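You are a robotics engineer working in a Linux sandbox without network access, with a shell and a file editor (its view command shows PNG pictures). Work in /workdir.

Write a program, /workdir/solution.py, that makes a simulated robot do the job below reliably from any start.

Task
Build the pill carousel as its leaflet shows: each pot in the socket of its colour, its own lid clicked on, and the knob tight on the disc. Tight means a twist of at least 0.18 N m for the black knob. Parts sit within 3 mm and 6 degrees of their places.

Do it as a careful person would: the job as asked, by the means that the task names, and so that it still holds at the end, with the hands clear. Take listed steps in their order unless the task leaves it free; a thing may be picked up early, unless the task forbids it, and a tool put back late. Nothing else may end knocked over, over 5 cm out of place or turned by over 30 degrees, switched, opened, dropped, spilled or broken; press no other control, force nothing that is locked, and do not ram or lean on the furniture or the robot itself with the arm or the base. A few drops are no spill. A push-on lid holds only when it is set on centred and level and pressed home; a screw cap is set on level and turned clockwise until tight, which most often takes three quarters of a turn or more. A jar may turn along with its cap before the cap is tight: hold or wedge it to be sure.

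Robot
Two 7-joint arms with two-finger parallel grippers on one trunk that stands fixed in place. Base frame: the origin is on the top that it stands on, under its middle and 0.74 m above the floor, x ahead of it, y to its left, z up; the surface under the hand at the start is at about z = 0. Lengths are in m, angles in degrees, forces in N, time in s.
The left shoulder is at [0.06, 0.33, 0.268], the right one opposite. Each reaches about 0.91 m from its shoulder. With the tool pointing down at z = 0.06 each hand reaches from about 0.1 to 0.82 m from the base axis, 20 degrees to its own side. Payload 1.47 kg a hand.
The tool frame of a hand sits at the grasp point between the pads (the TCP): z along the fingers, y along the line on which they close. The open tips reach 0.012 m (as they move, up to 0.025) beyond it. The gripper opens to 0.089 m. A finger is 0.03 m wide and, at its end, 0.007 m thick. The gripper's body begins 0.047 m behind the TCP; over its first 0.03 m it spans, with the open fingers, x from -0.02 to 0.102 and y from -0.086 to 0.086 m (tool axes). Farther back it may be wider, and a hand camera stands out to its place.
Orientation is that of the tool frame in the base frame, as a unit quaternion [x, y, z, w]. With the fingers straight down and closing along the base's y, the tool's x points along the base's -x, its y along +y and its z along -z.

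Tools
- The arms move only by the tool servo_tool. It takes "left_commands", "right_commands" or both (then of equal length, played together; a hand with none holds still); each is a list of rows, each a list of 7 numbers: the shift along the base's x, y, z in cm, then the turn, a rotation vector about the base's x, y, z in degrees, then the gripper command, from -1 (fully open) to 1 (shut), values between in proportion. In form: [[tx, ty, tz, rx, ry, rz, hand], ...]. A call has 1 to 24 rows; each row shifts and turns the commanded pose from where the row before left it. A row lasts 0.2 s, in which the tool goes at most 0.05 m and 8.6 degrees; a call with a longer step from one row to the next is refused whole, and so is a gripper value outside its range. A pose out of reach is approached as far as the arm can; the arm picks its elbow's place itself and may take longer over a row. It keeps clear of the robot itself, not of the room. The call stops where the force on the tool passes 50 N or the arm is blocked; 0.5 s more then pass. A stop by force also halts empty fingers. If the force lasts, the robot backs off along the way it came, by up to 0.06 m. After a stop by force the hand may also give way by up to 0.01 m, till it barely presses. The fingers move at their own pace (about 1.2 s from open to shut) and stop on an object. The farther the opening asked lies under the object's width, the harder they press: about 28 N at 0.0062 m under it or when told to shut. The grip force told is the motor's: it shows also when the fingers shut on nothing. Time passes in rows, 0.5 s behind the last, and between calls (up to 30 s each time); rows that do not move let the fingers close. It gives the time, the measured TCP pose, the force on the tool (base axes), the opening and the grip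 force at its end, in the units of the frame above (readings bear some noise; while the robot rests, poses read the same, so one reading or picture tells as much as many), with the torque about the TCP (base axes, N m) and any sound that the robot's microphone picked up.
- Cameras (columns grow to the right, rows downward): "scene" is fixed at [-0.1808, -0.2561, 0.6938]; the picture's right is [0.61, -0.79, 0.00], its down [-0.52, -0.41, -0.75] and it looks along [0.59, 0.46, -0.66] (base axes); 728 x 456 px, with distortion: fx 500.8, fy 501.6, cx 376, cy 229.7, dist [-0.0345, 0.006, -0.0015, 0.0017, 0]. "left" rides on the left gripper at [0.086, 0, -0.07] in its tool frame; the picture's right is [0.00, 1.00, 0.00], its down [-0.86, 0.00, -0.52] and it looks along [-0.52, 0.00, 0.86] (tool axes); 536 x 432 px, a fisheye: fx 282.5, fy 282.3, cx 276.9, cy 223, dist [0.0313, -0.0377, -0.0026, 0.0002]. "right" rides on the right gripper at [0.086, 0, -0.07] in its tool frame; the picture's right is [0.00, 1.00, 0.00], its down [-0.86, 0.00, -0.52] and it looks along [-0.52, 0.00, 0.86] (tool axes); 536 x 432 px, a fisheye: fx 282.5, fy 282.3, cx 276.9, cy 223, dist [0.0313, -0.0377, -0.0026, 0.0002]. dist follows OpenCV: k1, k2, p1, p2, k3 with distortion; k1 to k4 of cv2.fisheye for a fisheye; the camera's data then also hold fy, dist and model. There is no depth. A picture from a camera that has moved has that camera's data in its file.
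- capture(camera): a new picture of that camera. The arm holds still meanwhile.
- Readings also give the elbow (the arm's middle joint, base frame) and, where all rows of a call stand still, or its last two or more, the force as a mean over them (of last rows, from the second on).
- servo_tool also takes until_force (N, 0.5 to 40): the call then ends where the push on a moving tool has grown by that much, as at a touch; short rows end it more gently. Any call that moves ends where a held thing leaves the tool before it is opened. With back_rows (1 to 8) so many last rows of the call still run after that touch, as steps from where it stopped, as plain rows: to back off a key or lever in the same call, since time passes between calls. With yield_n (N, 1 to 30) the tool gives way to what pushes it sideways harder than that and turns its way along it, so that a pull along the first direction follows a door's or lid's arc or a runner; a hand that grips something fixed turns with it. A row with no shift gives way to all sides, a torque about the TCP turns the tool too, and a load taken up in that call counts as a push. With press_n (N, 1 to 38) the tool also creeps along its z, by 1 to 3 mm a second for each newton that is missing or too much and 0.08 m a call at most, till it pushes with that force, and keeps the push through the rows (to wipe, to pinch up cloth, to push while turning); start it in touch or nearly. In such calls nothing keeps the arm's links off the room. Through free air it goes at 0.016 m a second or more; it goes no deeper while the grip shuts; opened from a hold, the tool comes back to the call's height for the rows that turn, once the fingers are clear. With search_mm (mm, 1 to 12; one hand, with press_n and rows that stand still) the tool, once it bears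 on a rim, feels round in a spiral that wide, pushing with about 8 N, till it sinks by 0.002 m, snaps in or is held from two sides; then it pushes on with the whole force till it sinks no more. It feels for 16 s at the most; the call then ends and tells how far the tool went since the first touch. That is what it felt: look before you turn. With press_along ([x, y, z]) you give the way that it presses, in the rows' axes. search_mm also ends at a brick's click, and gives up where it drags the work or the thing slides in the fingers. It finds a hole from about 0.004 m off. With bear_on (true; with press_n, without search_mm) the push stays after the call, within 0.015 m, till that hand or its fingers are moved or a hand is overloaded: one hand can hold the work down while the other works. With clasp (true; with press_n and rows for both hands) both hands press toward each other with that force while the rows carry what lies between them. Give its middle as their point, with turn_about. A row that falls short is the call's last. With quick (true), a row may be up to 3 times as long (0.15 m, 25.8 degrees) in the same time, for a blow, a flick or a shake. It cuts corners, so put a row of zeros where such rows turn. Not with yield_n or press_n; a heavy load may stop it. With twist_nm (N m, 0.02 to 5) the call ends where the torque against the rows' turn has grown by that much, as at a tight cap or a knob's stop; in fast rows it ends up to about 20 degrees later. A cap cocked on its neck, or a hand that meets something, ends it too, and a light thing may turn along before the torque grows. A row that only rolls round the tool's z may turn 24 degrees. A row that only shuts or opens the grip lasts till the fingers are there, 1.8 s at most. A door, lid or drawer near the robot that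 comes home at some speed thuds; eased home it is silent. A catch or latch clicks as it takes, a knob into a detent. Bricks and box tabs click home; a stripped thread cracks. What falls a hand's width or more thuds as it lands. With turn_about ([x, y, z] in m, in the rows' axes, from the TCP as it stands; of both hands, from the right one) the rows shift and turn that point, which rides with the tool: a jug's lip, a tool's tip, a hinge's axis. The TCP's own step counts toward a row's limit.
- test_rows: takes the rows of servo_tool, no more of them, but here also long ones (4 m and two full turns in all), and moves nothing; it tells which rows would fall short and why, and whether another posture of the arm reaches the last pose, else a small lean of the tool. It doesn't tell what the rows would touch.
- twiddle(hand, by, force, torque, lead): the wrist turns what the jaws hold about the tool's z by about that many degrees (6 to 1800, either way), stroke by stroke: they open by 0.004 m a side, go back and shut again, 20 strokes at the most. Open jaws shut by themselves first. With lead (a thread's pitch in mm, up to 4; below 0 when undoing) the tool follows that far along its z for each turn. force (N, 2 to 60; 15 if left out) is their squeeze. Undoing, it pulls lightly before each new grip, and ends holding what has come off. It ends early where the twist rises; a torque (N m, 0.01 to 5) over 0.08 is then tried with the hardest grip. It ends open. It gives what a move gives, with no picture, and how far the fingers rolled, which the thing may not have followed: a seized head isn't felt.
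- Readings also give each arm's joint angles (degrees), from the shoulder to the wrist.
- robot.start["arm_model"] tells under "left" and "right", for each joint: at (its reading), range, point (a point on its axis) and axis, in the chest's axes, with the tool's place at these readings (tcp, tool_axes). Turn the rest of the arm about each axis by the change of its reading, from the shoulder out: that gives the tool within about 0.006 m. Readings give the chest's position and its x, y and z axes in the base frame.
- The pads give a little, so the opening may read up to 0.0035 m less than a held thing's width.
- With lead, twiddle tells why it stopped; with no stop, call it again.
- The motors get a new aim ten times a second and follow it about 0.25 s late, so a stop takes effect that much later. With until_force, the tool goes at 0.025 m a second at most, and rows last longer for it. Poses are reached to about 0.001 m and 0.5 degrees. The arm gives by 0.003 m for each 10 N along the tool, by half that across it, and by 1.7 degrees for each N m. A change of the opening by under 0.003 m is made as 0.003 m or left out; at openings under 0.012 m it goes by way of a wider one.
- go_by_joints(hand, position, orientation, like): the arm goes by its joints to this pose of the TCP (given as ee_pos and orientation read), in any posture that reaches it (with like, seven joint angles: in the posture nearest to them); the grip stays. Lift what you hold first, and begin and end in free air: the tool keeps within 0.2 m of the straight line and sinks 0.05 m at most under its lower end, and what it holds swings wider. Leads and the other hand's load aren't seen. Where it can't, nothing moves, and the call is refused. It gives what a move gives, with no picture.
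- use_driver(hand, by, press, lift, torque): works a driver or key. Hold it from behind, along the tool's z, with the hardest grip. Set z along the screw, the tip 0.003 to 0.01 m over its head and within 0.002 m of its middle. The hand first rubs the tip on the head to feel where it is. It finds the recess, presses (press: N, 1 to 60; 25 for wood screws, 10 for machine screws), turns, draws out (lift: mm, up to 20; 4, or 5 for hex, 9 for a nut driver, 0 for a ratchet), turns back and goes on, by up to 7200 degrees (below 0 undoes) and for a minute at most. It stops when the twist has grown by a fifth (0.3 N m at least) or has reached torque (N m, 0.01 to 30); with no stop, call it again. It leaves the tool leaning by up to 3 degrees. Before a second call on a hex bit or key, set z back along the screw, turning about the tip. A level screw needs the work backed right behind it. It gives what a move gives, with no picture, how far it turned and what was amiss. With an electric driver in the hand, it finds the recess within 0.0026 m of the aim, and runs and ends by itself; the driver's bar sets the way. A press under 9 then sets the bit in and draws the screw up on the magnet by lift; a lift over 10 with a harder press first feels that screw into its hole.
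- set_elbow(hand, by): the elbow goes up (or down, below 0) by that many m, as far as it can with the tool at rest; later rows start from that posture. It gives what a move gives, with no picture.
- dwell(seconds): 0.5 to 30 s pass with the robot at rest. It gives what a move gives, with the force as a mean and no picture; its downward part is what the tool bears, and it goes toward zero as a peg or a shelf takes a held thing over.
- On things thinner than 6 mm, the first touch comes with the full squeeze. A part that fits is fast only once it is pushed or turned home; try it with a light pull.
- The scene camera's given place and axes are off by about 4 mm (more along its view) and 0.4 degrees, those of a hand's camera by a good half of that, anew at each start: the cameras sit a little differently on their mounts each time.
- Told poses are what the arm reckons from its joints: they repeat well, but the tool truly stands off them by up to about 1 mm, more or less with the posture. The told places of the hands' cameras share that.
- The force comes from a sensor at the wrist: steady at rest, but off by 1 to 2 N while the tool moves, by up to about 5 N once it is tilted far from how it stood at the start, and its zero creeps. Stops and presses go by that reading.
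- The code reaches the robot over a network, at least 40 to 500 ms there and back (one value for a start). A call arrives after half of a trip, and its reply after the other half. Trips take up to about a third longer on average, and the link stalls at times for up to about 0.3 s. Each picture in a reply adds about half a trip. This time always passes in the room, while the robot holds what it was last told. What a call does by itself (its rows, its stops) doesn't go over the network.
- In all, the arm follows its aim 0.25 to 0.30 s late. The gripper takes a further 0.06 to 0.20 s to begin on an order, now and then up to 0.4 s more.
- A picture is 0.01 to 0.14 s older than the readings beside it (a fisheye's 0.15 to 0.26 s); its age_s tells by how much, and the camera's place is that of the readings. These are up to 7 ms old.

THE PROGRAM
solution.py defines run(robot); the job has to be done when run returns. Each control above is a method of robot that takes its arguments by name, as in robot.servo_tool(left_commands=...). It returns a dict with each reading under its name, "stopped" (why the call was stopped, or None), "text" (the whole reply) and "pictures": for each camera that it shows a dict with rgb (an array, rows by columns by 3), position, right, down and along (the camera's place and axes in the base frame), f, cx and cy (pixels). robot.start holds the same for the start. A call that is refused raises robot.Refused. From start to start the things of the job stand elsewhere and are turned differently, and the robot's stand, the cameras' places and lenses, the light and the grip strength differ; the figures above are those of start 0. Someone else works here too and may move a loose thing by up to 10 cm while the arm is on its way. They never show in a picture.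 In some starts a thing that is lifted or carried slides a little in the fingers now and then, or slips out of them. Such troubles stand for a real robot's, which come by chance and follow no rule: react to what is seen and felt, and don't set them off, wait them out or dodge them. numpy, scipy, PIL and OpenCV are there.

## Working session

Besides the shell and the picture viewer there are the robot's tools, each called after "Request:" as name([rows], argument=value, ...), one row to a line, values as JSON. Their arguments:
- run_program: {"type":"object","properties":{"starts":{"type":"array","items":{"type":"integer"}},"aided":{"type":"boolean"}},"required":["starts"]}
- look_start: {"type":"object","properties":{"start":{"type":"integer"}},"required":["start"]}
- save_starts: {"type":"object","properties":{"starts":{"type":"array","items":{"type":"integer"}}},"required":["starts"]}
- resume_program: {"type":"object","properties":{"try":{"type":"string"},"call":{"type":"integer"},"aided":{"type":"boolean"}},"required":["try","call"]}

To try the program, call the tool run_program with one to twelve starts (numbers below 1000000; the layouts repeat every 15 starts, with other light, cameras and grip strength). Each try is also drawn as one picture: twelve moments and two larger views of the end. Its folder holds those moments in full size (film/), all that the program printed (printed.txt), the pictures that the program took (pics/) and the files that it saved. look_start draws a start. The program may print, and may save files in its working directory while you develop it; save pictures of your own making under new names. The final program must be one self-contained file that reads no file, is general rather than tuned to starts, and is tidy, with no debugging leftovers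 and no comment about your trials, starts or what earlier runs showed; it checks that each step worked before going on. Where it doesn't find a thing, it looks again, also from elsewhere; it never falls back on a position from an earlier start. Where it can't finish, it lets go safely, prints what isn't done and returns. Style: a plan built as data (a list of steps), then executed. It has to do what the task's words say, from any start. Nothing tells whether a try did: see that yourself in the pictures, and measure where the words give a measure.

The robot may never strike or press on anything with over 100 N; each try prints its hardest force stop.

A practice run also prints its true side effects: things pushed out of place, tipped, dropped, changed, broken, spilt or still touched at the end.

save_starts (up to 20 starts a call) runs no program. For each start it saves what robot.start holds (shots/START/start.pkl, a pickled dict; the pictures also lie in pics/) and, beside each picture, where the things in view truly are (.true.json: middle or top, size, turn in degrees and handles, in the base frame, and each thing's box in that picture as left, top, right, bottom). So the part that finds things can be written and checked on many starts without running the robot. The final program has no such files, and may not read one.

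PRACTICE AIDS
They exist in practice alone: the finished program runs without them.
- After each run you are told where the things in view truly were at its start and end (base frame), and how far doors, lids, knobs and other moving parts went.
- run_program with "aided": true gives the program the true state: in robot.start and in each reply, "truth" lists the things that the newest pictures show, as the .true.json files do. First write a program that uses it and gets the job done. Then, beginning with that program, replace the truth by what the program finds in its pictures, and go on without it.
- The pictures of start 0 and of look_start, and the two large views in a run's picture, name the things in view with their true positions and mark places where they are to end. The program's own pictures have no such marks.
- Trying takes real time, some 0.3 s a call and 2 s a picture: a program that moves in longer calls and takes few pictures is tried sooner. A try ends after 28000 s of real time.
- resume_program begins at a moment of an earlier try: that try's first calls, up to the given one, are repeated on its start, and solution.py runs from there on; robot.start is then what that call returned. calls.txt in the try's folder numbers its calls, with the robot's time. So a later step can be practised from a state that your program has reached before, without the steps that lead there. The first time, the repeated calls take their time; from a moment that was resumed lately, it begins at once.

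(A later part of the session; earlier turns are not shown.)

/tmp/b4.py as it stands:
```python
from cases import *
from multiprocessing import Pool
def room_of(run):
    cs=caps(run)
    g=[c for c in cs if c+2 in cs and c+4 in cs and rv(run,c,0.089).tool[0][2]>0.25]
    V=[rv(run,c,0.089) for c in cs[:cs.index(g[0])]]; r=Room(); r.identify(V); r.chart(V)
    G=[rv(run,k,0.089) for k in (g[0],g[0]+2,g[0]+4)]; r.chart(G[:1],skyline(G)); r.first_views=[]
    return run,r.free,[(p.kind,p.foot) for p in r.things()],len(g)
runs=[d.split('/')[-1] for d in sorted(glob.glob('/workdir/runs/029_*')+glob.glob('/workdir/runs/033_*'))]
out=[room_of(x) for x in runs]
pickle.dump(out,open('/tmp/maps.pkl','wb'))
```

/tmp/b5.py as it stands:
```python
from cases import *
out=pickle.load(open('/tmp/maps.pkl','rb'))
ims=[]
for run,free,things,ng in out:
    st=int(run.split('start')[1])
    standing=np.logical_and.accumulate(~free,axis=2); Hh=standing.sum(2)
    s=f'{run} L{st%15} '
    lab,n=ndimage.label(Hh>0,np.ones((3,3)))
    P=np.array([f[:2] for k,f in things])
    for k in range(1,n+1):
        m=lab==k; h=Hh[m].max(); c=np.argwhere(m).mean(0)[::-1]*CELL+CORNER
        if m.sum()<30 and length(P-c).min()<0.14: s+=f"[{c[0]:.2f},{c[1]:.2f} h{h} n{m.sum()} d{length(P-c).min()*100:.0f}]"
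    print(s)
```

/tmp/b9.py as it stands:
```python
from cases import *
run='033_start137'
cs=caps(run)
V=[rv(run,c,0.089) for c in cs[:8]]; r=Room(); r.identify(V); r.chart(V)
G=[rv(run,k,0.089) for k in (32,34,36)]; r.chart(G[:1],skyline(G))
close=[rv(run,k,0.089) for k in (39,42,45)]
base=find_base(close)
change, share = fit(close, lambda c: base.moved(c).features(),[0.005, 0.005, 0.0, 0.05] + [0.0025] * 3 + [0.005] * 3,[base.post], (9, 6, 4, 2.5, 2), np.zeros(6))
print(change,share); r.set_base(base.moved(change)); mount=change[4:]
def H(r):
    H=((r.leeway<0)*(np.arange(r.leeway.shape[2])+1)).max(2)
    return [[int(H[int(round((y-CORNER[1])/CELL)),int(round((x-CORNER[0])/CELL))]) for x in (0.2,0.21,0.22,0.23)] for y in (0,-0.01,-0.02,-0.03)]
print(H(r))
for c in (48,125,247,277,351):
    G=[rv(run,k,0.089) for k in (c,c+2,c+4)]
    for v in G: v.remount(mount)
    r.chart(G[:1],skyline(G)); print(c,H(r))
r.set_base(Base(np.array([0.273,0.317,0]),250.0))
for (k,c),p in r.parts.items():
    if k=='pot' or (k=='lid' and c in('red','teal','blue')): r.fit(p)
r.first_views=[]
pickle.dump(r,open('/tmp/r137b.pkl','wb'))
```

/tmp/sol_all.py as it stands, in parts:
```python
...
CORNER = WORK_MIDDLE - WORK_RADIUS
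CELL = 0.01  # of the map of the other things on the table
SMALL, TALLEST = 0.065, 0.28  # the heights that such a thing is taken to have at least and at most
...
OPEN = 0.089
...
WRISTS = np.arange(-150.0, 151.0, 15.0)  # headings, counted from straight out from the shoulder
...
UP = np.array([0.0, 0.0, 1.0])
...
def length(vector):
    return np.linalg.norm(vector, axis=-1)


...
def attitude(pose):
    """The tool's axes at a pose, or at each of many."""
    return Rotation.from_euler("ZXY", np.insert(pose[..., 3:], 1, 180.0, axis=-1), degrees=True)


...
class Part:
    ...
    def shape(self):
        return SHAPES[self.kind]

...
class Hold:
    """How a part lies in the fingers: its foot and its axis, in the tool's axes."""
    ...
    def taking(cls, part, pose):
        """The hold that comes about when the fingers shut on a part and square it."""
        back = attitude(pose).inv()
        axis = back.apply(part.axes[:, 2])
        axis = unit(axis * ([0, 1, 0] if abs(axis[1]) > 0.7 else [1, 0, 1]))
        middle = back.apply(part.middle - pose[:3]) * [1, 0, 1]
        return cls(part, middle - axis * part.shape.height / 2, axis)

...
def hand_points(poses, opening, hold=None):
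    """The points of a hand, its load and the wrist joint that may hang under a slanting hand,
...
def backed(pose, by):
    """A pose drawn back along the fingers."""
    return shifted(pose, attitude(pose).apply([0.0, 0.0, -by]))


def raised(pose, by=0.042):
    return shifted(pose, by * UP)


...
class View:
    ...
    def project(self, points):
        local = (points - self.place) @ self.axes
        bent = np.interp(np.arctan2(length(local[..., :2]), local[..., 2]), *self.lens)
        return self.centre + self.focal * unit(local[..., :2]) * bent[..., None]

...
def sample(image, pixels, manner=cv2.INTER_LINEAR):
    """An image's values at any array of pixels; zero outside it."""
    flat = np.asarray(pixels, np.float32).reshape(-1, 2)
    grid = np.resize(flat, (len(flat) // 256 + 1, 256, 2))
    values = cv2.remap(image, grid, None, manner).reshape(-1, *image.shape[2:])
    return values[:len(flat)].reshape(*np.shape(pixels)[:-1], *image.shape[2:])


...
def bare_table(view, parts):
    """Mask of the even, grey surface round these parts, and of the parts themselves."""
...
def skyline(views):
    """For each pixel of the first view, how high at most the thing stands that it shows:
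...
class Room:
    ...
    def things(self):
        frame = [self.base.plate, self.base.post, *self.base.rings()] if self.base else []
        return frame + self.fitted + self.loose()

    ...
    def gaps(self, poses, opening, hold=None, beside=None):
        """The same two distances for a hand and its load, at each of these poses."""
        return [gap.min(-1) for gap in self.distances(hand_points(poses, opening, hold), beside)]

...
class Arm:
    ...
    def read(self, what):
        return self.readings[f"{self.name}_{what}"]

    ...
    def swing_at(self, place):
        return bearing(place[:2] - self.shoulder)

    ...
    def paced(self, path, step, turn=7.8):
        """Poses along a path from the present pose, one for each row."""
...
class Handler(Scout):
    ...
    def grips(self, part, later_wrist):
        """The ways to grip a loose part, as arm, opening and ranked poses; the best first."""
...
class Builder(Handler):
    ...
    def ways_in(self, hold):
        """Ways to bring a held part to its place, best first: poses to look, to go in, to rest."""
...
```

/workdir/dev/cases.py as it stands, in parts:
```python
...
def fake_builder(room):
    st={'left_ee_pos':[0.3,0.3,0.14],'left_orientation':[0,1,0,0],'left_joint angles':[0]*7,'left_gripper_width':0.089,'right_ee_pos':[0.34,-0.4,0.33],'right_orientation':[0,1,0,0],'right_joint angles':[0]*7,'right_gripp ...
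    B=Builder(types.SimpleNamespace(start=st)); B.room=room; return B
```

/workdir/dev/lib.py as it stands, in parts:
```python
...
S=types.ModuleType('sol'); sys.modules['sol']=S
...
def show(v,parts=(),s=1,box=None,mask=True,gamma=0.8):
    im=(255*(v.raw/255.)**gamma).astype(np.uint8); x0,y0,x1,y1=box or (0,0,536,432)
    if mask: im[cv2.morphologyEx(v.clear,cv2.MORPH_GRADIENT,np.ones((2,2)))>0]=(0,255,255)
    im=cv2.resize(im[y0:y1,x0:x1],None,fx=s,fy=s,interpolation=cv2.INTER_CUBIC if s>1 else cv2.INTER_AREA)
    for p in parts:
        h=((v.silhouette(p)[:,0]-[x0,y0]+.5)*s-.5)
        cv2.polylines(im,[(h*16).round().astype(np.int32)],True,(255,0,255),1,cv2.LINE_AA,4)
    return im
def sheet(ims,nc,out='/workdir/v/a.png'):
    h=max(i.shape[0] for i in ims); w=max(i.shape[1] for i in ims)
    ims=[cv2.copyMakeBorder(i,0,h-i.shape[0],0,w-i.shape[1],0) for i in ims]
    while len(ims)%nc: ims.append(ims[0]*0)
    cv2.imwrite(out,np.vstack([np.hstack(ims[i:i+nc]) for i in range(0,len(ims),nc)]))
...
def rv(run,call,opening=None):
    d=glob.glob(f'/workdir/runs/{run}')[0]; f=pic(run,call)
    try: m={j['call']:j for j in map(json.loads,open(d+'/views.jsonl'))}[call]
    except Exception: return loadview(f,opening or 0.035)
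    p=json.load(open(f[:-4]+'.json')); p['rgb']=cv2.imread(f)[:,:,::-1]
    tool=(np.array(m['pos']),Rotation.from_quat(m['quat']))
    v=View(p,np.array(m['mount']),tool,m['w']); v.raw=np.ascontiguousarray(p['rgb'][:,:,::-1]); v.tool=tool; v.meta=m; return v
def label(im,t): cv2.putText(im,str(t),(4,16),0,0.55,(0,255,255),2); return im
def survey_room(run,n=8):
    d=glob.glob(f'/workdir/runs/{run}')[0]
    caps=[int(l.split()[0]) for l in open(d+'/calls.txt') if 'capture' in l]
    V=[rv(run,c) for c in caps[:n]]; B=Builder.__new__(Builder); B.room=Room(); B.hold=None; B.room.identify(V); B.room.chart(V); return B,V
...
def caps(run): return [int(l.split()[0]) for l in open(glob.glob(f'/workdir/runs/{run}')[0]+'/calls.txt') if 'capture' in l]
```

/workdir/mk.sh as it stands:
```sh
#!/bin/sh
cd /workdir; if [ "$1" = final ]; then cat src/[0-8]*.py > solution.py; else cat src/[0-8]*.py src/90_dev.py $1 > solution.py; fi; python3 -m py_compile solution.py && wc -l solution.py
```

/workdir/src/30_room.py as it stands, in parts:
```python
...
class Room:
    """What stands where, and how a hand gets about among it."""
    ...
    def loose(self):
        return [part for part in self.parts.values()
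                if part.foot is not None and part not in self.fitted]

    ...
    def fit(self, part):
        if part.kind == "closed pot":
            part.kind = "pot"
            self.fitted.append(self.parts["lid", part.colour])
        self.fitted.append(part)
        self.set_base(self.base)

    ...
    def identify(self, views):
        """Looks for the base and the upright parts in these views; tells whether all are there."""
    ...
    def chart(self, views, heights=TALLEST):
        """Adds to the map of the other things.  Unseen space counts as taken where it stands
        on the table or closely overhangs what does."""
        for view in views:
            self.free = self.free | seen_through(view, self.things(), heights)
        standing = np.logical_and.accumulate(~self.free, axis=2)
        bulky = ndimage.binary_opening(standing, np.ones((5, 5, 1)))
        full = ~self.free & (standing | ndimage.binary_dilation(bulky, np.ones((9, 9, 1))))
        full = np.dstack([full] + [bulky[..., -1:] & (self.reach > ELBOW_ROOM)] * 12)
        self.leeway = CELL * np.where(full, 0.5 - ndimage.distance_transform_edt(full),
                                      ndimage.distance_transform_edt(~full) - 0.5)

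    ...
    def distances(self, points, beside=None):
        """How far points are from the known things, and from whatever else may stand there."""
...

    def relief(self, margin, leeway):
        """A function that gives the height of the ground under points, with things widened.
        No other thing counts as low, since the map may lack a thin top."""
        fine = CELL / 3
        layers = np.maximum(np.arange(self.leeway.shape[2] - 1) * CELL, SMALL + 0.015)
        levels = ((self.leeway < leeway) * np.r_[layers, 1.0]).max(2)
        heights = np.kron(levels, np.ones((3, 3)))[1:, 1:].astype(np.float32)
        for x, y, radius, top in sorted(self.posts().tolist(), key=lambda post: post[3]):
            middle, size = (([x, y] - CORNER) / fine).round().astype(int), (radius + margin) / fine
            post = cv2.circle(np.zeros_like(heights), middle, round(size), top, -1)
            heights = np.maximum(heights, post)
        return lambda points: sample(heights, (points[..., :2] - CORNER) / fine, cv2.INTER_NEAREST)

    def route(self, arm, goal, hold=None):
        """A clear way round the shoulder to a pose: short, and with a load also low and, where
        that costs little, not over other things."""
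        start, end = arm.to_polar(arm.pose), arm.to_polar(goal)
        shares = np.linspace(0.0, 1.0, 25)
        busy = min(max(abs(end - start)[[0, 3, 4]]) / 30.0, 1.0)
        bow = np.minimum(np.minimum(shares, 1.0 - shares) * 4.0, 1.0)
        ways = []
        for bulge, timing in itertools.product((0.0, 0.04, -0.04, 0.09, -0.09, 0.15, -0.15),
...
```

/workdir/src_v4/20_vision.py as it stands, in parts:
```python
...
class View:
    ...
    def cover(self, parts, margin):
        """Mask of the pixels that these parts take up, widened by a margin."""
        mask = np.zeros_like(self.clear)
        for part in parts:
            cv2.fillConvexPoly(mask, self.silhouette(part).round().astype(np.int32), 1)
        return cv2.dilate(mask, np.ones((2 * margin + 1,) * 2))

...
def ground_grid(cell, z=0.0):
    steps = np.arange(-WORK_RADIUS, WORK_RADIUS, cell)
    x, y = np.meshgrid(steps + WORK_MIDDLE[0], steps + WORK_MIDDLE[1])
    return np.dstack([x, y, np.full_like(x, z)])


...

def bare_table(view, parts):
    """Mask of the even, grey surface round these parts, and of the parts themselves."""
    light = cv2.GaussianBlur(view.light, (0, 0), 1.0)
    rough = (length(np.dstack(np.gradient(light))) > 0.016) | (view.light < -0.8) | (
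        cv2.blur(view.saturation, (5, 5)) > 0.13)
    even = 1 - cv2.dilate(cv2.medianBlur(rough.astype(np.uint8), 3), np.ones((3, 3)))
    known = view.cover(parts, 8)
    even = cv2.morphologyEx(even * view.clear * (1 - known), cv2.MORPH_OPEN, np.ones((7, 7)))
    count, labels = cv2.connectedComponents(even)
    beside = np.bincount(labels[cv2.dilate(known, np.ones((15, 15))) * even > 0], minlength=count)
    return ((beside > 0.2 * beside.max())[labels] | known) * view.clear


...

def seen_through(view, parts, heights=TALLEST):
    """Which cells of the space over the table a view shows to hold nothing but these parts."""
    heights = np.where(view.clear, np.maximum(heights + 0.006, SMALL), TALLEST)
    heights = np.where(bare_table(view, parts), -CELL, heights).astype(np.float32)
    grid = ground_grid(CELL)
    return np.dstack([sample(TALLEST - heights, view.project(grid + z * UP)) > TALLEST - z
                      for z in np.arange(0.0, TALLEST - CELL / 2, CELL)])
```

```bash
cd /workdir/dev; nproc; cat > /tmp/c1.py <<'E'
from cases import *
old=open('/workdir/src_v4/30_room.py').read()
import textwrap
src=textwrap.dedent(old[old.index('    def relief'):old.index('    def route')]); exec(src,S.__dict__); OLD,NEW=S.relief,Room.relief
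runs=[d.split('/')[-1] for d in sorted(glob.glob('/workdir/runs/029_*')+glob.glob('/workdir/runs/033_*'))]
for run in runs:
    cs=caps(run)
    g=[c for c in cs if c+2 in cs and c+4 in cs and rv(run,c,0.089).tool[0][2]>0.25]
    V=[rv(run,c,0.089) for c in cs[:cs.index(g[0])]]; r=Room(); r.identify(V); r.chart(V)
    for c in g[:1]:
        G=[rv(run,k,0.089) for k in (c,c+2,c+4)]; r.chart(G[:1],skyline(G))
    # baffle: green column
    X=np.stack(np.meshgrid(np.arange(0.15,0.32,0.002),np.arange(-0.16,0.02,0.002)),-1).reshape(-1,2)
    sc=sum(sample(np.clip(v.saturation*(abs(v.hue-135)<25),0,0.4).astype(np.float32),v.project(np.c_[X,np.full(len(X),z)])) for v in V[-4:] for z in (0.01,0.03,0.05))
    b=X[sc.argmax()]
    for p in r.parts.values():
        if p.kind=='pot': r.fit(p)
    B=fake_builder(r); arm=B.left; res={OLD:[],NEW:[]}
    def clear(route,op,hold):
        rows=np.vstack([arm.pose,arm.paced(route,0.04)]); t=np.arange(len(rows))*0.2; tt=np.arange(-0.3,t[-1]+0.3,0.02)
        P=np.column_stack([np.interp(tt,t,c) for c in rows.T]); Q=ndimage.uniform_filter1d(P,15,axis=0,mode='nearest')
        H=hand_points(Q,op,hold); d=np.maximum(length(H[...,:2]-b)-0.0055,H[...,2]-0.056)
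        return d.min(),Q[:,2].max(),len(rows)
    def at(p,op): arm.aim=(p[:3],attitude(p)); arm.opening=op; arm.readings['left_gripper_width']=op; arm.readings['left_joint angles']=[0]*6+[p[3]-arm.swing_at(p)]
    for lid in [p for p in r.loose() if p.kind=='lid']:
        for w in (-60,60):
            ch=[c for c in B.grips(lid,w) if c[0] is arm]
            if not ch: continue
            pose=ch[0][2][0][1][-1]; hold=Hold.taking(lid,pose); wi=B.ways_in(hold)
            if not wi: continue
            goal=wi[0][1][0]
            for f in res:
                Room.relief=f
                at(raised(goal,0.01),0.064); a=clear(r.route(arm,backed(pose,0.055)),0.064,None)
                foot=lid.foot; lid.foot=None
                at(raised(pose),0.041); c=clear(r.route(arm,goal,hold),0.041,hold); lid.foot=foot
                res[f].append([min(a[0],c[0]),c[1],a[2]+c[2]])
    o,n=np.array(res[OLD]),np.array(res[NEW])
    print(run[-3:],b,'clear %.3f -> %.3f  z %.3f -> %.3f rows %.1f -> %.1f'%(o[:,0].min(),n[:,0].min(),o[:,1].mean(),n[:,1].mean(),o[:,2].mean(),n[:,2].mean()),flush=True)
E
time python3 -c "import sys; sys.path.insert(0,'.'); exec(open('/tmp/c1.py').read())"
```

```text
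2
105 [ 0.252 -0.076] clear 0.042 -> 0.042  z 0.177 -> 0.179 rows 33.8 -> 33.9
106 [ 0.272 -0.07 ] clear 0.023 -> 0.023  z 0.201 -> 0.201 rows 34.6 -> 34.8
107 [ 0.216 -0.004] clear 0.016 -> 0.016  z 0.162 -> 0.162 rows 54.0 -> 54.2
108 [ 0.236 -0.11 ] clear 0.053 -> 0.053  z 0.154 -> 0.154 rows 36.6 -> 36.6
109 [ 0.202 -0.062] clear 0.008 -> 0.008  z 0.172 -> 0.172 rows 41.6 -> 41.6
110 [ 0.208 -0.07 ] clear 0.038 -> 0.038  z 0.262 -> 0.262 rows 54.9 -> 54.9
111 [ 0.194 -0.008] clear 0.039 -> 0.039  z 0.117 -> 0.117 rows 44.6 -> 44.6
112 [ 0.22  -0.058] clear 0.030 -> 0.030  z 0.146 -> 0.146 rows 44.3 -> 44.3
113 [ 0.258 -0.11 ] clear 0.015 -> 0.023  z 0.147 -> 0.147 rows 37.6 -> 37.6
117 [ 0.246 -0.092] clear 0.009 -> 0.009  z 0.188 -> 0.188 rows 47.1 -> 47.2
118 [ 0.222 -0.054] clear 0.024 -> 0.025  z 0.167 -> 0.167 rows 38.7 -> 39.0
119 [ 0.228 -0.062] clear 0.038 -> 0.038  z 0.129 -> 0.129 rows 43.1 -> 43.1
135 [ 0.246 -0.076] clear 0.042 -> 0.042  z 0.171 -> 0.173 rows 32.9 -> 33.2
137 [ 0.218 -0.008] clear -0.005 -> -0.005  z 0.199 -> 0.199 rows 47.7 -> 47.7
141 [ 0.194 -0.008] clear 0.015 -> 0.019  z 0.145 -> 0.145 rows 42.6 -> 42.8
144 [ 0.232 -0.062] clear 0.058 -> 0.058  z 0.123 -> 0.123 rows 38.9 -> 38.9
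145 [ 0.236 -0.076] clear 0.030 -> 0.030  z 0.171 -> 0.171 rows 43.1 -> 43.1
146 [ 0.228 -0.1  ] clear 0.039 -> 0.039  z 0.115 -> 0.115 rows 37.1 -> 37.4
147 [ 0.246 -0.094] clear 0.023 -> 0.023  z 0.181 -> 0.181 rows 46.9 -> 46.9
149 [ 0.23  -0.064] clear 0.011 -> 0.011  z 0.157 -> 0.157 rows 45.6 -> 45.6
real	5m18.158s
user	5m16.030s
sys	0m4.942s
```

```bash
cd /workdir; python3 - <<'E'
f='/workdir/src/30_room.py'; s=open(f).read()
a=s[s.index('        """A function that gives the height of the ground'):s.index('        heights = np.kron(levels')]
b='''        """A function that gives the height of the ground under points, with things widened.
        Other things always get a wide berth near the table, and none counts as flat, since
        the map may lack a thin top."""
        fine, layers = CELL / 3, np.r_[np.arange(self.leeway.shape[2] - 1) * CELL, 1.0]
        taken = self.leeway < np.where(layers < 0.125, 0.018, leeway)
        levels = (taken * np.maximum(layers, SMALL + 0.015)).max(2)
'''
open(f,'w').write(s.replace(a,b))
E
cd dev; python3 -c "import sys; sys.path.insert(0,'.'); exec(open('/tmp/b8.py').read())" | head -2;  time python3 -c "import sys; sys.path.insert(0,'.'); exec(open('/tmp/c1.py').read())"
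```

```text
bulge -0.04 cost 35.5 rows 14 clear 0.0323 lagged 0.0305
bulge -0.04 cost 36.1 rows 14 clear 0.0322 lagged 0.0308
105 [ 0.252 -0.076] clear 0.042 -> 0.042  z 0.177 -> 0.187 rows 33.8 -> 35.1
106 [ 0.272 -0.07 ] clear 0.023 -> 0.023  z 0.201 -> 0.201 rows 34.6 -> 34.9
107 [ 0.216 -0.004] clear 0.016 -> 0.016  z 0.162 -> 0.171 rows 54.0 -> 54.7
108 [ 0.236 -0.11 ] clear 0.053 -> 0.053  z 0.154 -> 0.154 rows 36.6 -> 37.1
109 [ 0.202 -0.062] clear 0.008 -> 0.033  z 0.172 -> 0.177 rows 41.6 -> 43.4
110 [ 0.208 -0.07 ] clear 0.038 -> 0.038  z 0.262 -> 0.262 rows 54.9 -> 55.1
111 [ 0.194 -0.008] clear 0.039 -> 0.039  z 0.117 -> 0.125 rows 44.6 -> 46.0
112 [ 0.22  -0.058] clear 0.030 -> 0.034  z 0.146 -> 0.168 rows 44.3 -> 46.8
113 [ 0.258 -0.11 ] clear 0.015 -> 0.030  z 0.147 -> 0.166 rows 37.6 -> 40.5
117 [ 0.246 -0.092] clear 0.009 -> 0.009  z 0.188 -> 0.188 rows 47.1 -> 47.6
118 [ 0.222 -0.054] clear 0.024 -> 0.025  z 0.167 -> 0.167 rows 38.7 -> 40.0
119 [ 0.228 -0.062] clear 0.038 -> 0.038  z 0.129 -> 0.129 rows 43.1 -> 43.4
135 [ 0.246 -0.076] clear 0.042 -> 0.042  z 0.171 -> 0.182 rows 32.9 -> 34.4
137 [ 0.218 -0.008] clear -0.005 -> -0.002  z 0.199 -> 0.200 rows 47.7 -> 49.4
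141 [ 0.194 -0.008] clear 0.015 -> 0.022  z 0.145 -> 0.161 rows 42.6 -> 44.3
144 [ 0.232 -0.062] clear 0.058 -> 0.058  z 0.123 -> 0.123 rows 38.9 -> 38.9
145 [ 0.236 -0.076] clear 0.030 -> 0.030  z 0.171 -> 0.180 rows 43.1 -> 44.0
146 [ 0.228 -0.1  ] clear 0.039 -> 0.039  z 0.115 -> 0.115 rows 37.1 -> 37.8
147 [ 0.246 -0.094] clear 0.023 -> 0.023  z 0.181 -> 0.181 rows 46.9 -> 47.5
149 [ 0.23  -0.064] clear 0.011 -> 0.027  z 0.157 -> 0.170 rows 45.6 -> 47.7
real	5m7.948s
user	5m6.793s
sys	0m4.442s
```

```bash
cd /workdir/dev; python3 - <<'E'
s=open('/tmp/c1.py').read()
s=s.replace("for run in runs:","for run,ng in itertools.product([x for x in runs if x[-3:] in ('137','117','107')],(1,99)):").replace("g[:1]:","g[:ng]:")
s=s.replace("                res[f].append(","""                if f is NEW and min(a[0],c[0])<0.02:
                    above = np.array([np.r_[lid.middle + 0.02 * UP, arm.swing_at(lid.foot) + wrist, 0.0] for wrist in WRISTS])
                    Hh=hand_points(pose,ch[0][1]); print('   ',lid,lid.foot[:2],pose,'cost %.1f'%ch[0][2][0][0],'to %.3f from %.3f grip %.3f map %.3f tight %.2f'%(a[0],c[0],np.maximum(length(Hh[...,:2]-b)-0.0055,Hh[...,2]-0.056).min(),r.gaps(pose[None],ch[0][1])[1][0],np.mean(r.gaps(above, OPEN)[1] < 0.015)))
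                res[f].append(""")
open('/tmp/c2.py','w').write(s)
E
time python3 -c "import sys; sys.path.insert(0,'.'); exec(open('/tmp/c2.py').read())"
```

```text
    red lid [0.4024 0.0286] [  0.3879   0.0315   0.0271 -11.3534  60.    ] cost 29.0 to 0.016 from 0.040 grip 0.017 map 0.002 tight 1.00
107 [ 0.216 -0.004] clear 0.016 -> 0.016  z 0.162 -> 0.171 rows 54.0 -> 54.7
107 [ 0.216 -0.004] clear 0.024 -> 0.030  z 0.095 -> 0.106 rows 34.8 -> 37.0
    yellow lid [ 0.2473 -0.0233] [  0.2473  -0.0233   0.0262 -17.0697   0.    ] cost 0.6 to 0.017 from 0.027 grip 0.003 map 0.022 tight 0.48
    blue lid [ 0.1115 -0.0446] [  0.1147  -0.0459   0.0304 -22.1689 -30.    ] cost 26.3 to 0.015 from 0.009 grip -0.002 map 0.001 tight 1.00
    blue lid [ 0.1115 -0.0446] [  0.1147  -0.0459   0.0304 -22.1689 -30.    ] cost 25.5 to 0.015 from 0.009 grip -0.002 map 0.001 tight 1.00
117 [ 0.246 -0.092] clear 0.009 -> 0.009  z 0.188 -> 0.188 rows 47.1 -> 47.6
    yellow lid [ 0.2473 -0.0233] [ 0.2473 -0.0233  0.0262 -2.0697  0.    ] cost 0.1 to 0.019 from 0.030 grip 0.004 map 0.047 tight 0.00
117 [ 0.246 -0.092] clear 0.019 -> 0.019  z 0.098 -> 0.103 rows 36.9 -> 37.9
    purple lid [ 0.1464 -0.049 ] [   0.1543   -0.0364    0.0271 -122.158    60.    ] cost 41.4 to -0.002 from 0.018 grip -0.001 map -0.008 tight 1.00
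    purple lid [ 0.1464 -0.049 ] [   0.1543   -0.0364    0.0271 -122.158    60.    ] cost 42.0 to -0.002 from 0.018 grip -0.001 map -0.008 tight 1.00
137 [ 0.218 -0.008] clear -0.005 -> -0.002  z 0.199 -> 0.200 rows 47.7 -> 49.4
137 [ 0.218 -0.008] clear -0.005 -> 0.020  z 0.098 -> 0.102 rows 37.4 -> 38.8
real	1m49.926s
user	1m49.070s
sys	0m1.810s
```

```bash
cd /workdir/dev; cat > /tmp/b7.py <<'E'
from cases import *
ims=[]
for run,P in (('029_start117',[0.246,-0.094,0.03]),):
  cs=caps(run)
  g=[c for c in cs if c+2 in cs and c+4 in cs and rv(run,c,0.089).tool[0][2]>0.25]
  B,V=survey_room(run,8); r=B.room
  for c in cs[:8]+g:
    v=rv(run,c,0.089)
    p=v.project(np.array([P]))[0].astype(int)
    x0=int(np.clip(p[0]-40,0,536-80)); y0=int(np.clip(p[1]-40,0,432-80))
    m=bare_table(v,r.things())
    col=sample(m.astype(np.float32),v.project(np.array([[P[0],P[1],z] for z in np.arange(0,0.056,0.01)]))).round(1); print(c,col)
    if col.max()<0.5: continue
    v.raw[m>0]=(v.raw[m>0]*[0.6,0.6,1.0]).astype(np.uint8)
    ims.append(label(show(v,s=3,box=(x0,y0,x0+80,y0+80),mask=False),c))
sheet(ims,5)
E
python3 -c "import sys; sys.path.insert(0,'.'); exec(open('/tmp/b7.py').read())"
```

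```text
8 [0. 0. 0. 0. 0. 0.]
11 [1. 1. 1. 0. 0. 0.]
14 [0. 0. 0. 0. 0. 0.]
17 [0. 0. 0. 0. 0. 0.]
20 [0. 0. 0. 0. 0. 0.]
23 [0. 0. 0. 0. 0. 0.]
26 [0. 0. 0. 0. 0. 0.]
29 [0. 0. 0. 0. 0. 0.]
32 [0. 0. 0. 0. 0. 0.]
48 [0. 0. 0. 0. 0. 0.]
89 [0. 0. 0. 0. 0. 0.]
156 [0. 0. 0. 0. 0. 0.]
358 [0. 0. 0. 0. 0. 0.]
413 [0. 0. 0. 0. 0. 0.]
```

View /workdir/v/a.png

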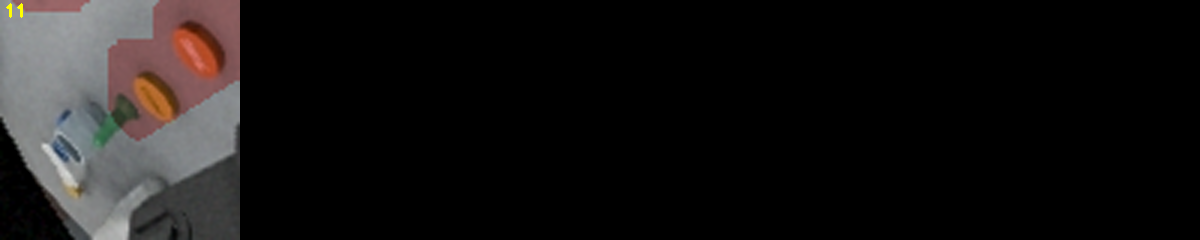

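```bash
cd /workdir; grep -n "bare_table\|seen_through" src/*.py dev/*.py | cut -c1-150; python3 - <<'E'
f='/workdir/src/20_vision.py'; s=open(f).read()
def rep(a,b):
    global s
    assert s.count(a)==1,a; s=s.replace(a,b)
rep('''def bare_table(view, parts):
    """Mask of the even, grey surface round these parts, and of the parts themselves."""
''','''def bare_table(view, known):
    """Mask of the even, grey surface round the mask of the known parts."""
''')
rep("    known = view.cover(parts, 8)\n","")
rep("    return ((beside > 0.2 * beside.max())[labels] | known) * view.clear\n","    return (beside > 0.2 * beside.max())[labels]\n")
s=s[:s.index("def seen_through")]+'''def seen_through(view, parts, by_parts, heights):
    """Which cells of the space over the table a view shows to hold nothing but these parts.
    In line with a part that is trusted only over the ground close by the parts."""
    known, levels = view.cover(parts, 8), np.arange(0.0, TALLEST - CELL / 2, CELL)
    heights = np.where(view.clear, np.maximum(heights + 0.006, SMALL), TALLEST)
    heights = np.where(bare_table(view, known), -CELL, heights).astype(np.float32)
    pixels = view.project(ground_grid(CELL)[..., None, :] + levels[:, None] * UP)
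    return (sample(TALLEST - heights, pixels) > TALLEST - levels) | (
        by_parts[..., None] & (sample(known * view.clear, pixels) > 0))
'''
open(f,'w').write(s)
f='/workdir/src/30_room.py'; s=open(f).read()
rep('''        for view in views:
            self.free = self.free | seen_through(view, self.things(), heights)
''','''        by_parts = self.distances(ground_grid(CELL))[0] < 0.03
        for view in views:
            self.free = self.free | seen_through(view, self.things(), by_parts, heights)
''')
open(f,'w').write(s)
E
cd dev; cp /tmp/maps.pkl /tmp/maps_old.pkl; python3 -c "import sys; sys.path.insert(0,'.'); exec(open('/tmp/b4.py').read())";  python3 -c "import sys; sys.path.insert(0,'.'); exec(open('/tmp/b5.py').read())"
```

```text
src/20_vision.py:319:def bare_table(view, parts):
src/20_vision.py:357:def seen_through(view, parts, heights=TALLEST):
src/20_vision.py:360:    heights = np.where(bare_table(view, parts), -CELL, heights).astype(np.float32)
src/30_room.py:128:            self.free = self.free | seen_through(view, self.things(), heights)
dev/t10.py:6:        m=bare_table(v,B.room.things()); im=show(v,mask=False); im[m>0]=(im[m>0]*0.6+np.array([0,80,0])).astype(np.uint8); ims.append(cv2
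dev/t5.py:5:    a=V[6].raw.copy(); a[bare_table(V[6],P)>0,1]=200
dev/t8.py:15:            a=V[i].raw.copy(); a[bare_table(V[i],P)>0,1]=200; ex.append(cv2.resize(a,(394,318)))
029_start105 L0 [0.25,-0.08 h11 n11 d10][0.61,-0.05 h1 n1 d8][0.29,0.32 h1 n2 d5][0.22,0.38 h1 n1 d5][0.46,0.41 h1 n1 d5][0.36,0.45 h2 n3 d5][0.53,0.47 h1 n1 d5][0.62,0.55 h2 n3 d5]
029_start106 L1 [0.27,-0.07 h7 n11 d10][0.07,0.22 h2 n2 d12][0.43,0.46 h2 n2 d5][0.52,0.61 h1 n3 d5]
029_start107 L2 [0.22,-0.08 h11 n26 d8][0.22,-0.01 h8 n13 d8]
029_start108 L3 [0.23,-0.11 h7 n11 d10][0.57,0.37 h1 n1 d5][0.58,0.44 h2 n2 d5][0.61,0.47 h2 n2 d5][0.63,0.52 h2 n3 d5]
029_start109 L4 [0.21,-0.07 h7 n14 d9][0.17,0.14 h1 n1 d7][0.04,0.18 h1 n1 d8][0.50,0.29 h2 n3 d5][0.20,0.33 h1 n1 d5][0.22,0.34 h2 n1 d5][0.64,0.49 h1 n2 d5][0.64,0.51 h2 n3 d5][0.50,0.53 h2 n1 d5][0.52,0.61 h1 n1 d5]
029_start110 L5 [0.21,-0.07 h8 n10 d7][0.42,0.36 h1 n3 d5][0.49,0.42 h1 n1 d5][0.32,0.45 h1 n1 d5][0.46,0.51 h1 n1 d5][0.56,0.55 h3 n3 d5][0.48,0.59 h3 n2 d5][0.49,0.63 h1 n2 d5]
029_start111 L6 [0.19,-0.01 h8 n13 d10][0.09,0.20 h3 n2 d5][-0.04,0.32 h3 n2 d10][-0.04,0.34 h1 n1 d8][0.15,0.47 h1 n1 d5][0.31,0.47 h2 n1 d5][0.34,0.68 h2 n3 d5]
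029_start112 L7 [0.22,-0.06 h9 n12 d7][0.61,0.54 h1 n1 d6]
029_start113 L8 [0.26,-0.12 h7 n13 d7][0.60,0.54 h1 n2 d5]
029_start117 L12 [0.09,-0.14 h5 n16 d9][0.25,-0.09 h11 n14 d7][0.10,0.19 h3 n7 d6][0.07,0.20 h3 n2 d5][-0.03,0.27 h1 n1 d7][0.16,0.28 h4 n3 d6][-0.04,0.30 h2 n2 d9][0.41,0.43 h3 n3 d5][0.40,0.53 h2 n1 d5][0.33,0.60 h1 n1 d5][0.34,0.62 h2 n1 d5]
029_start118 L13 [0.22,-0.06 h11 n10 d7][0.11,0.43 h1 n1 d5][0.49,0.49 h1 n1 d5][0.52,0.52 h1 n1 d5][0.42,0.55 h2 n1 d5][0.52,0.55 h1 n1 d5]
029_start119 L14 [0.23,-0.08 h7 n12 d11][0.30,0.38 h1 n1 d5][0.34,0.57 h1 n1 d5]
033_start135 L0 [0.24,-0.08 h10 n13 d10][0.28,0.32 h2 n1 d5][0.45,0.40 h1 n2 d5][0.37,0.46 h1 n2 d5][0.53,0.47 h3 n2 d5][0.62,0.55 h2 n2 d5]
033_start137 L2 [0.22,-0.01 h11 n14 d8][0.08,0.18 h7 n2 d5][0.11,0.22 h28 n6 d7][0.01,0.24 h3 n1 d5][-0.04,0.30 h3 n4 d12][0.15,0.47 h2 n2 d5][0.21,0.48 h2 n2 d5]
033_start141 L6 [0.19,-0.01 h7 n11 d11][0.48,0.13 h1 n1 d13][0.09,0.19 h1 n1 d5][0.15,0.47 h2 n2 d5][0.31,0.47 h1 n1 d5][0.32,0.67 h2 n3 d4]
033_start144 L9 [0.23,-0.07 h8 n7 d12][0.50,0.39 h1 n1 d5][0.36,0.54 h1 n1 d5]
033_start145 L10 [0.24,-0.08 h7 n12 d8][-0.07,0.18 h2 n1 d14][0.15,0.70 h22 n3 d14]
033_start146 L11 [0.23,-0.10 h7 n10 d8][0.07,0.13 h2 n3 d5][0.05,0.21 h1 n2 d9][0.04,0.23 h1 n1 d10][0.57,0.46 h2 n3 d5][0.59,0.51 h1 n3 d5]
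033_start147 L12 [0.25,-0.09 h12 n12 d7][0.09,0.19 h4 n10 d6][0.16,0.28 h7 n4 d6][-0.04,0.30 h4 n5 d10][0.42,0.44 h1 n1 d5][0.26,0.52 h9 n1 d5][0.40,0.53 h2 n3 d5][0.32,0.60 h1 n2 d5][0.34,0.62 h1 n1 d5]
033_start149 L14 [0.23,-0.09 h7 n12 d11][0.14,0.26 h1 n1 d5][0.20,0.36 h1 n1 d5][0.52,0.36 h1 n1 d5][0.38,0.37 h1 n1 d5]
```

```bash
cd /workdir; python3 - <<'E'
f='/workdir/src/30_room.py'; s=open(f).read()
def rep(a,b):
    global s
    assert s.count(a)==1,a; s=s.replace(a,b)
rep("[0] < 0.03\n","[0] < 0.035\n")
rep('''        on the table or closely overhangs what does."""''','''        on the table or closely overhangs what does; mere specks of it are due to shadows."""''')
rep('''        bulky = ndimage''','''        pieces = ndimage.label(standing)[0]
        standing &= np.bincount(pieces.ravel())[pieces] > 10
        bulky = ndimage''')
open(f,'w').write(s)
E
cd dev; cat > /tmp/b4.py <<'E'
from cases import *
runs=[d.split('/')[-1] for d in sorted(glob.glob('/workdir/runs/029_*')+glob.glob('/workdir/runs/033_*'))]
def bits(r):
    Hh=np.logical_and.accumulate(r.leeway<0,axis=2).sum(2); lab,n=ndimage.label(Hh>0); P=np.array([p.foot[:2] for p in r.things()]); s=''
    for k in range(1,n+1):
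        m=lab==k; h=Hh[m].max(); c=np.argwhere(m).mean(0)[::-1]*CELL+CORNER
        if m.sum()<20 and length(P-c).min()<0.14: s+=f"[{c[0]:.2f},{c[1]:.2f} h{h} v{Hh[m].sum()}]"
    return s
for run in runs:
    cs=caps(run)
    g=[c for c in cs if c+2 in cs and c+4 in cs and rv(run,c,0.089).tool[0][2]>0.25]
    V=[rv(run,c,0.089) for c in cs[:cs.index(g[0])]]; r=Room(); r.identify(V); t=time.time(); r.chart(V); t=time.time()-t
    for c in g:
        G=[rv(run,k,0.089) for k in (c,c+2,c+4)]; r.chart(G[:1],skyline(G))
        if c==g[0]: a=bits(r)
    print(run[-3:],'%.1fs'%t,a,'->',bits(r),flush=True)
E
python3 -c "import sys; sys.path.insert(0,'.'); exec(open('/tmp/b4.py').read())"
```

```text
105 0.5s [0.25,-0.08 h11 v57][0.61,-0.05 h1 v1] -> [0.25,-0.08 h7 v41]
106 0.5s [0.27,-0.07 h7 v51] -> [0.27,-0.07 h7 v38]
107 0.5s [0.22,-0.01 h8 v60] -> [0.22,-0.00 h7 v49][-0.12,0.73 h1 v1]
108 0.5s [0.23,-0.11 h7 v44][0.63,0.52 h1 v1] -> [0.23,-0.11 h7 v39]
109 0.5s [0.21,-0.07 h7 v71][0.49,0.28 h1 v1] -> [0.21,-0.07 h7 v57]
110 0.5s [0.21,-0.07 h8 v52] -> [0.21,-0.07 h7 v40]
111 0.5s [0.19,-0.01 h8 v64] -> [0.19,-0.01 h7 v45][0.00,0.06 h2 v2]
112 0.5s [0.22,-0.06 h9 v57] -> [0.22,-0.06 h7 v46][0.68,0.46 h1 v1]
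113 0.5s [0.26,-0.12 h7 v52] -> [0.26,-0.12 h7 v48]
117 0.5s [0.09,-0.14 h5 v34][0.25,-0.09 h11 v78] -> [0.09,-0.13 h3 v14][0.25,-0.09 h7 v53]
118 0.5s [0.22,-0.06 h11 v53] -> [0.22,-0.06 h7 v43]
119 0.8s [0.23,-0.08 h7 v49][0.68,0.45 h1 v1] -> [0.23,-0.08 h7 v42][0.75,0.44 h2 v2][0.75,0.46 h3 v3][0.76,0.49 h3 v4]
135 0.5s [0.24,-0.08 h10 v60] -> [0.25,-0.08 h7 v41]
137 0.5s [0.22,-0.01 h11 v78][0.11,0.22 h28 v75] -> [0.10,0.22 h7 v14][-0.06,0.77 h1 v1]
141 0.5s [0.19,-0.01 h7 v49][0.48,0.13 h1 v1] -> [0.20,-0.01 h7 v40]
144 0.5s [0.23,-0.07 h8 v33] -> [0.23,-0.07 h7 v31]
145 0.5s [0.24,-0.08 h7 v61][0.15,0.70 h22 v26] -> [0.24,-0.08 h7 v50]
146 0.5s [0.23,-0.10 h7 v49] -> [0.23,-0.10 h7 v44]
147 0.5s [0.25,-0.09 h12 v74][-0.04,0.30 h4 v13][0.40,0.53 h1 v1] -> [0.25,-0.09 h7 v45][0.40,0.53 h1 v1]
149 0.8s [0.23,-0.09 h7 v55] -> [0.23,-0.08 h7 v46]
```

```bash
cd /workdir/dev; python3 -c "import sys; sys.path.insert(0,'.'); exec(open('/tmp/b9.py').read())" | tail -2; python3 -c "import sys; sys.path.insert(0,'.'); exec(open('/tmp/b8.py').read())" | head -2; sed -i "s/itertools.product(\[x for x in runs if x\[-3:\] in ('137','117','107')\],(1,99))/[(x,99) for x in runs if x[-3:]!='137']/; s/res={OLD:\[\],NEW:\[\]}/res={NEW:[]}/; s/np.array(res\[OLD\])/np.array(res[NEW])/; s/min(a\[0\],c\[0\])<0.02/min(a[0],c[0],np.maximum(length(hand_points(pose,ch[0][1])[...,:2]-b)-0.0055,hand_points(pose,ch[0][1])[...,2]-0.056).min())<0.02/" /tmp/c2.py; time python3 -c "import sys; sys.path.insert(0,'.'); exec(open('/tmp/c2.py').read())" | sed 's/clear .* -> \(.*\)  z .* -> \(.*\) rows.*/clear \1 z \2/'
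```

```text
277 [[1, 4, 5, 5], [3, 6, 7, 7], [1, 5, 7, 6], [0, 1, 1, 0]]
351 [[0, 4, 5, 4], [3, 6, 7, 5], [1, 5, 7, 6], [0, 1, 1, 0]]
bulge -0.04 cost 35.5 rows 14 clear 0.0323 lagged 0.0305
bulge -0.04 cost 36.1 rows 14 clear 0.0322 lagged 0.0308
105 [ 0.252 -0.076] clear 0.042 z 0.107
106 [ 0.272 -0.07 ] clear 0.032 z 0.102
107 [ 0.216 -0.004] clear 0.030 z 0.106
108 [ 0.236 -0.11 ] clear 0.055 z 0.097
109 [ 0.202 -0.062] clear 0.031 z 0.108
110 [ 0.208 -0.07 ] clear 0.026 z 0.115
111 [ 0.194 -0.008] clear 0.028 z 0.111
    blue lid [ 0.2899 -0.0752] [   0.2902   -0.0742    0.0292 -105.4304   15.    ] cost 8.8 to 0.023 from 0.033 grip 0.008 map 0.009 tight 1.00
    blue lid [ 0.2899 -0.0752] [ 0.2899 -0.0752  0.0262 74.5696  0.    ] cost 8.0 to 0.022 from 0.033 grip 0.008 map 0.006 tight 1.00
112 [ 0.22  -0.058] clear 0.022 z 0.110
113 [ 0.258 -0.11 ] clear 0.029 z 0.128
117 [ 0.246 -0.092] clear 0.030 z 0.103
    blue lid [ 0.2854 -0.0458] [   0.2854   -0.0458    0.0262 -119.0463    0.    ] cost 4.2 to 0.018 from 0.023 grip 0.016 map 0.010 tight 1.00
118 [ 0.222 -0.054] clear 0.018 z 0.128
119 [ 0.228 -0.062] clear 0.035 z 0.109
135 [ 0.246 -0.076] clear 0.041 z 0.112
141 [ 0.194 -0.008] clear 0.043 z 0.114
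144 [ 0.232 -0.062] clear 0.050 z 0.105
145 [ 0.236 -0.076] clear 0.034 z 0.111
146 [ 0.228 -0.1  ] clear 0.039 z 0.096
147 [ 0.246 -0.094] clear 0.032 z 0.121
149 [ 0.23  -0.064] clear 0.037 z 0.103
real	5m12.837s
user	5m11.876s
sys	0m4.282s
```

```bash
cd /workdir/dev; (timeout 250 python3 mock.py 2 0.03 0.9 2>&1 | tail -3) ; cd ..; ./mk.sh final; awk 'length>100' solution.py | wc -l; python3 -m pyflakes solution.py 2>&1 | head; cp solution.py v/final_c.py; diff v/final_b.py v/final_c.py
```

```text
Setback while trying to set the knob on the stud: the held thing left the tool
The carousel is built.
[('black knob', array([ 0.   , -0.   , -0.008]))]
1969 solution.py
0
python3.13: No module named pyflakes
730,731c730,731
< def bare_table(view, parts):
<     """Mask of the even, grey surface round these parts, and of the parts themselves."""
---
> def bare_table(view, known):
>     """Mask of the even, grey surface round the mask of the known parts."""
736d735
<     known = view.cover(parts, 8)
740c739
<     return ((beside > 0.2 * beside.max())[labels] | known) * view.clear
---
>     return (beside > 0.2 * beside.max())[labels]
768,769c767,770
< def seen_through(view, parts, heights=TALLEST):
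<     """Which cells of the space over the table a view shows to hold nothing but these parts."""
---
> def seen_through(view, parts, by_parts, heights):
>     """Which cells of the space over the table a view shows to hold nothing but these parts.
>     In line with a part that is trusted only over the ground close by the parts."""
>     known, levels = view.cover(parts, 8), np.arange(0.0, TALLEST - CELL / 2, CELL)
771,774c772,775
<     heights = np.where(bare_table(view, parts), -CELL, heights).astype(np.float32)
<     grid = ground_grid(CELL)
<     return np.dstack([sample(TALLEST - heights, view.project(grid + z * UP)) > TALLEST - z
<                       for z in np.arange(0.0, TALLEST - CELL / 2, CELL)])
---
>     heights = np.where(bare_table(view, known), -CELL, heights).astype(np.float32)
>     pixels = view.project(ground_grid(CELL)[..., None, :] + levels[:, None] * UP)
>     return (sample(TALLEST - heights, pixels) > TALLEST - levels) | (
>         by_parts[..., None] & (sample(known * view.clear, pixels) > 0))
900c901,902
<         on the table or closely overhangs what does."""
---
>         on the table or closely overhangs what does; mere specks of it are due to shadows."""
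>         by_parts = self.distances(ground_grid(CELL))[0] < 0.035
902c904
<             self.free = self.free | seen_through(view, self.things(), heights)
---
>             self.free = self.free | seen_through(view, self.things(), by_parts, heights)
903a906,907
>         pieces = ndimage.label(standing)[0]
>         standing &= np.bincount(pieces.ravel())[pieces] > 10
940,943c944,949
<         """A function that gives the height of the ground under points, with things widened."""
<         fine = CELL / 3
<         levels = ((self.leeway < leeway) * np.arange(self.leeway.shape[2])).max(2) * CELL
<         levels[self.leeway[..., -1] < leeway] = 1.0
---
>         """A function that gives the height of the ground under points, with things widened.
>         Other things always get a wide berth near the table, and none counts as flat, since
>         the map may lack a thin top."""
>         fine, layers = CELL / 3, np.r_[np.arange(self.leeway.shape[2] - 1) * CELL, 1.0]
>         taken = self.leeway < np.where(layers < 0.125, 0.018, leeway)
>         levels = (taken * np.maximum(layers, SMALL + 0.015)).max(2)
```

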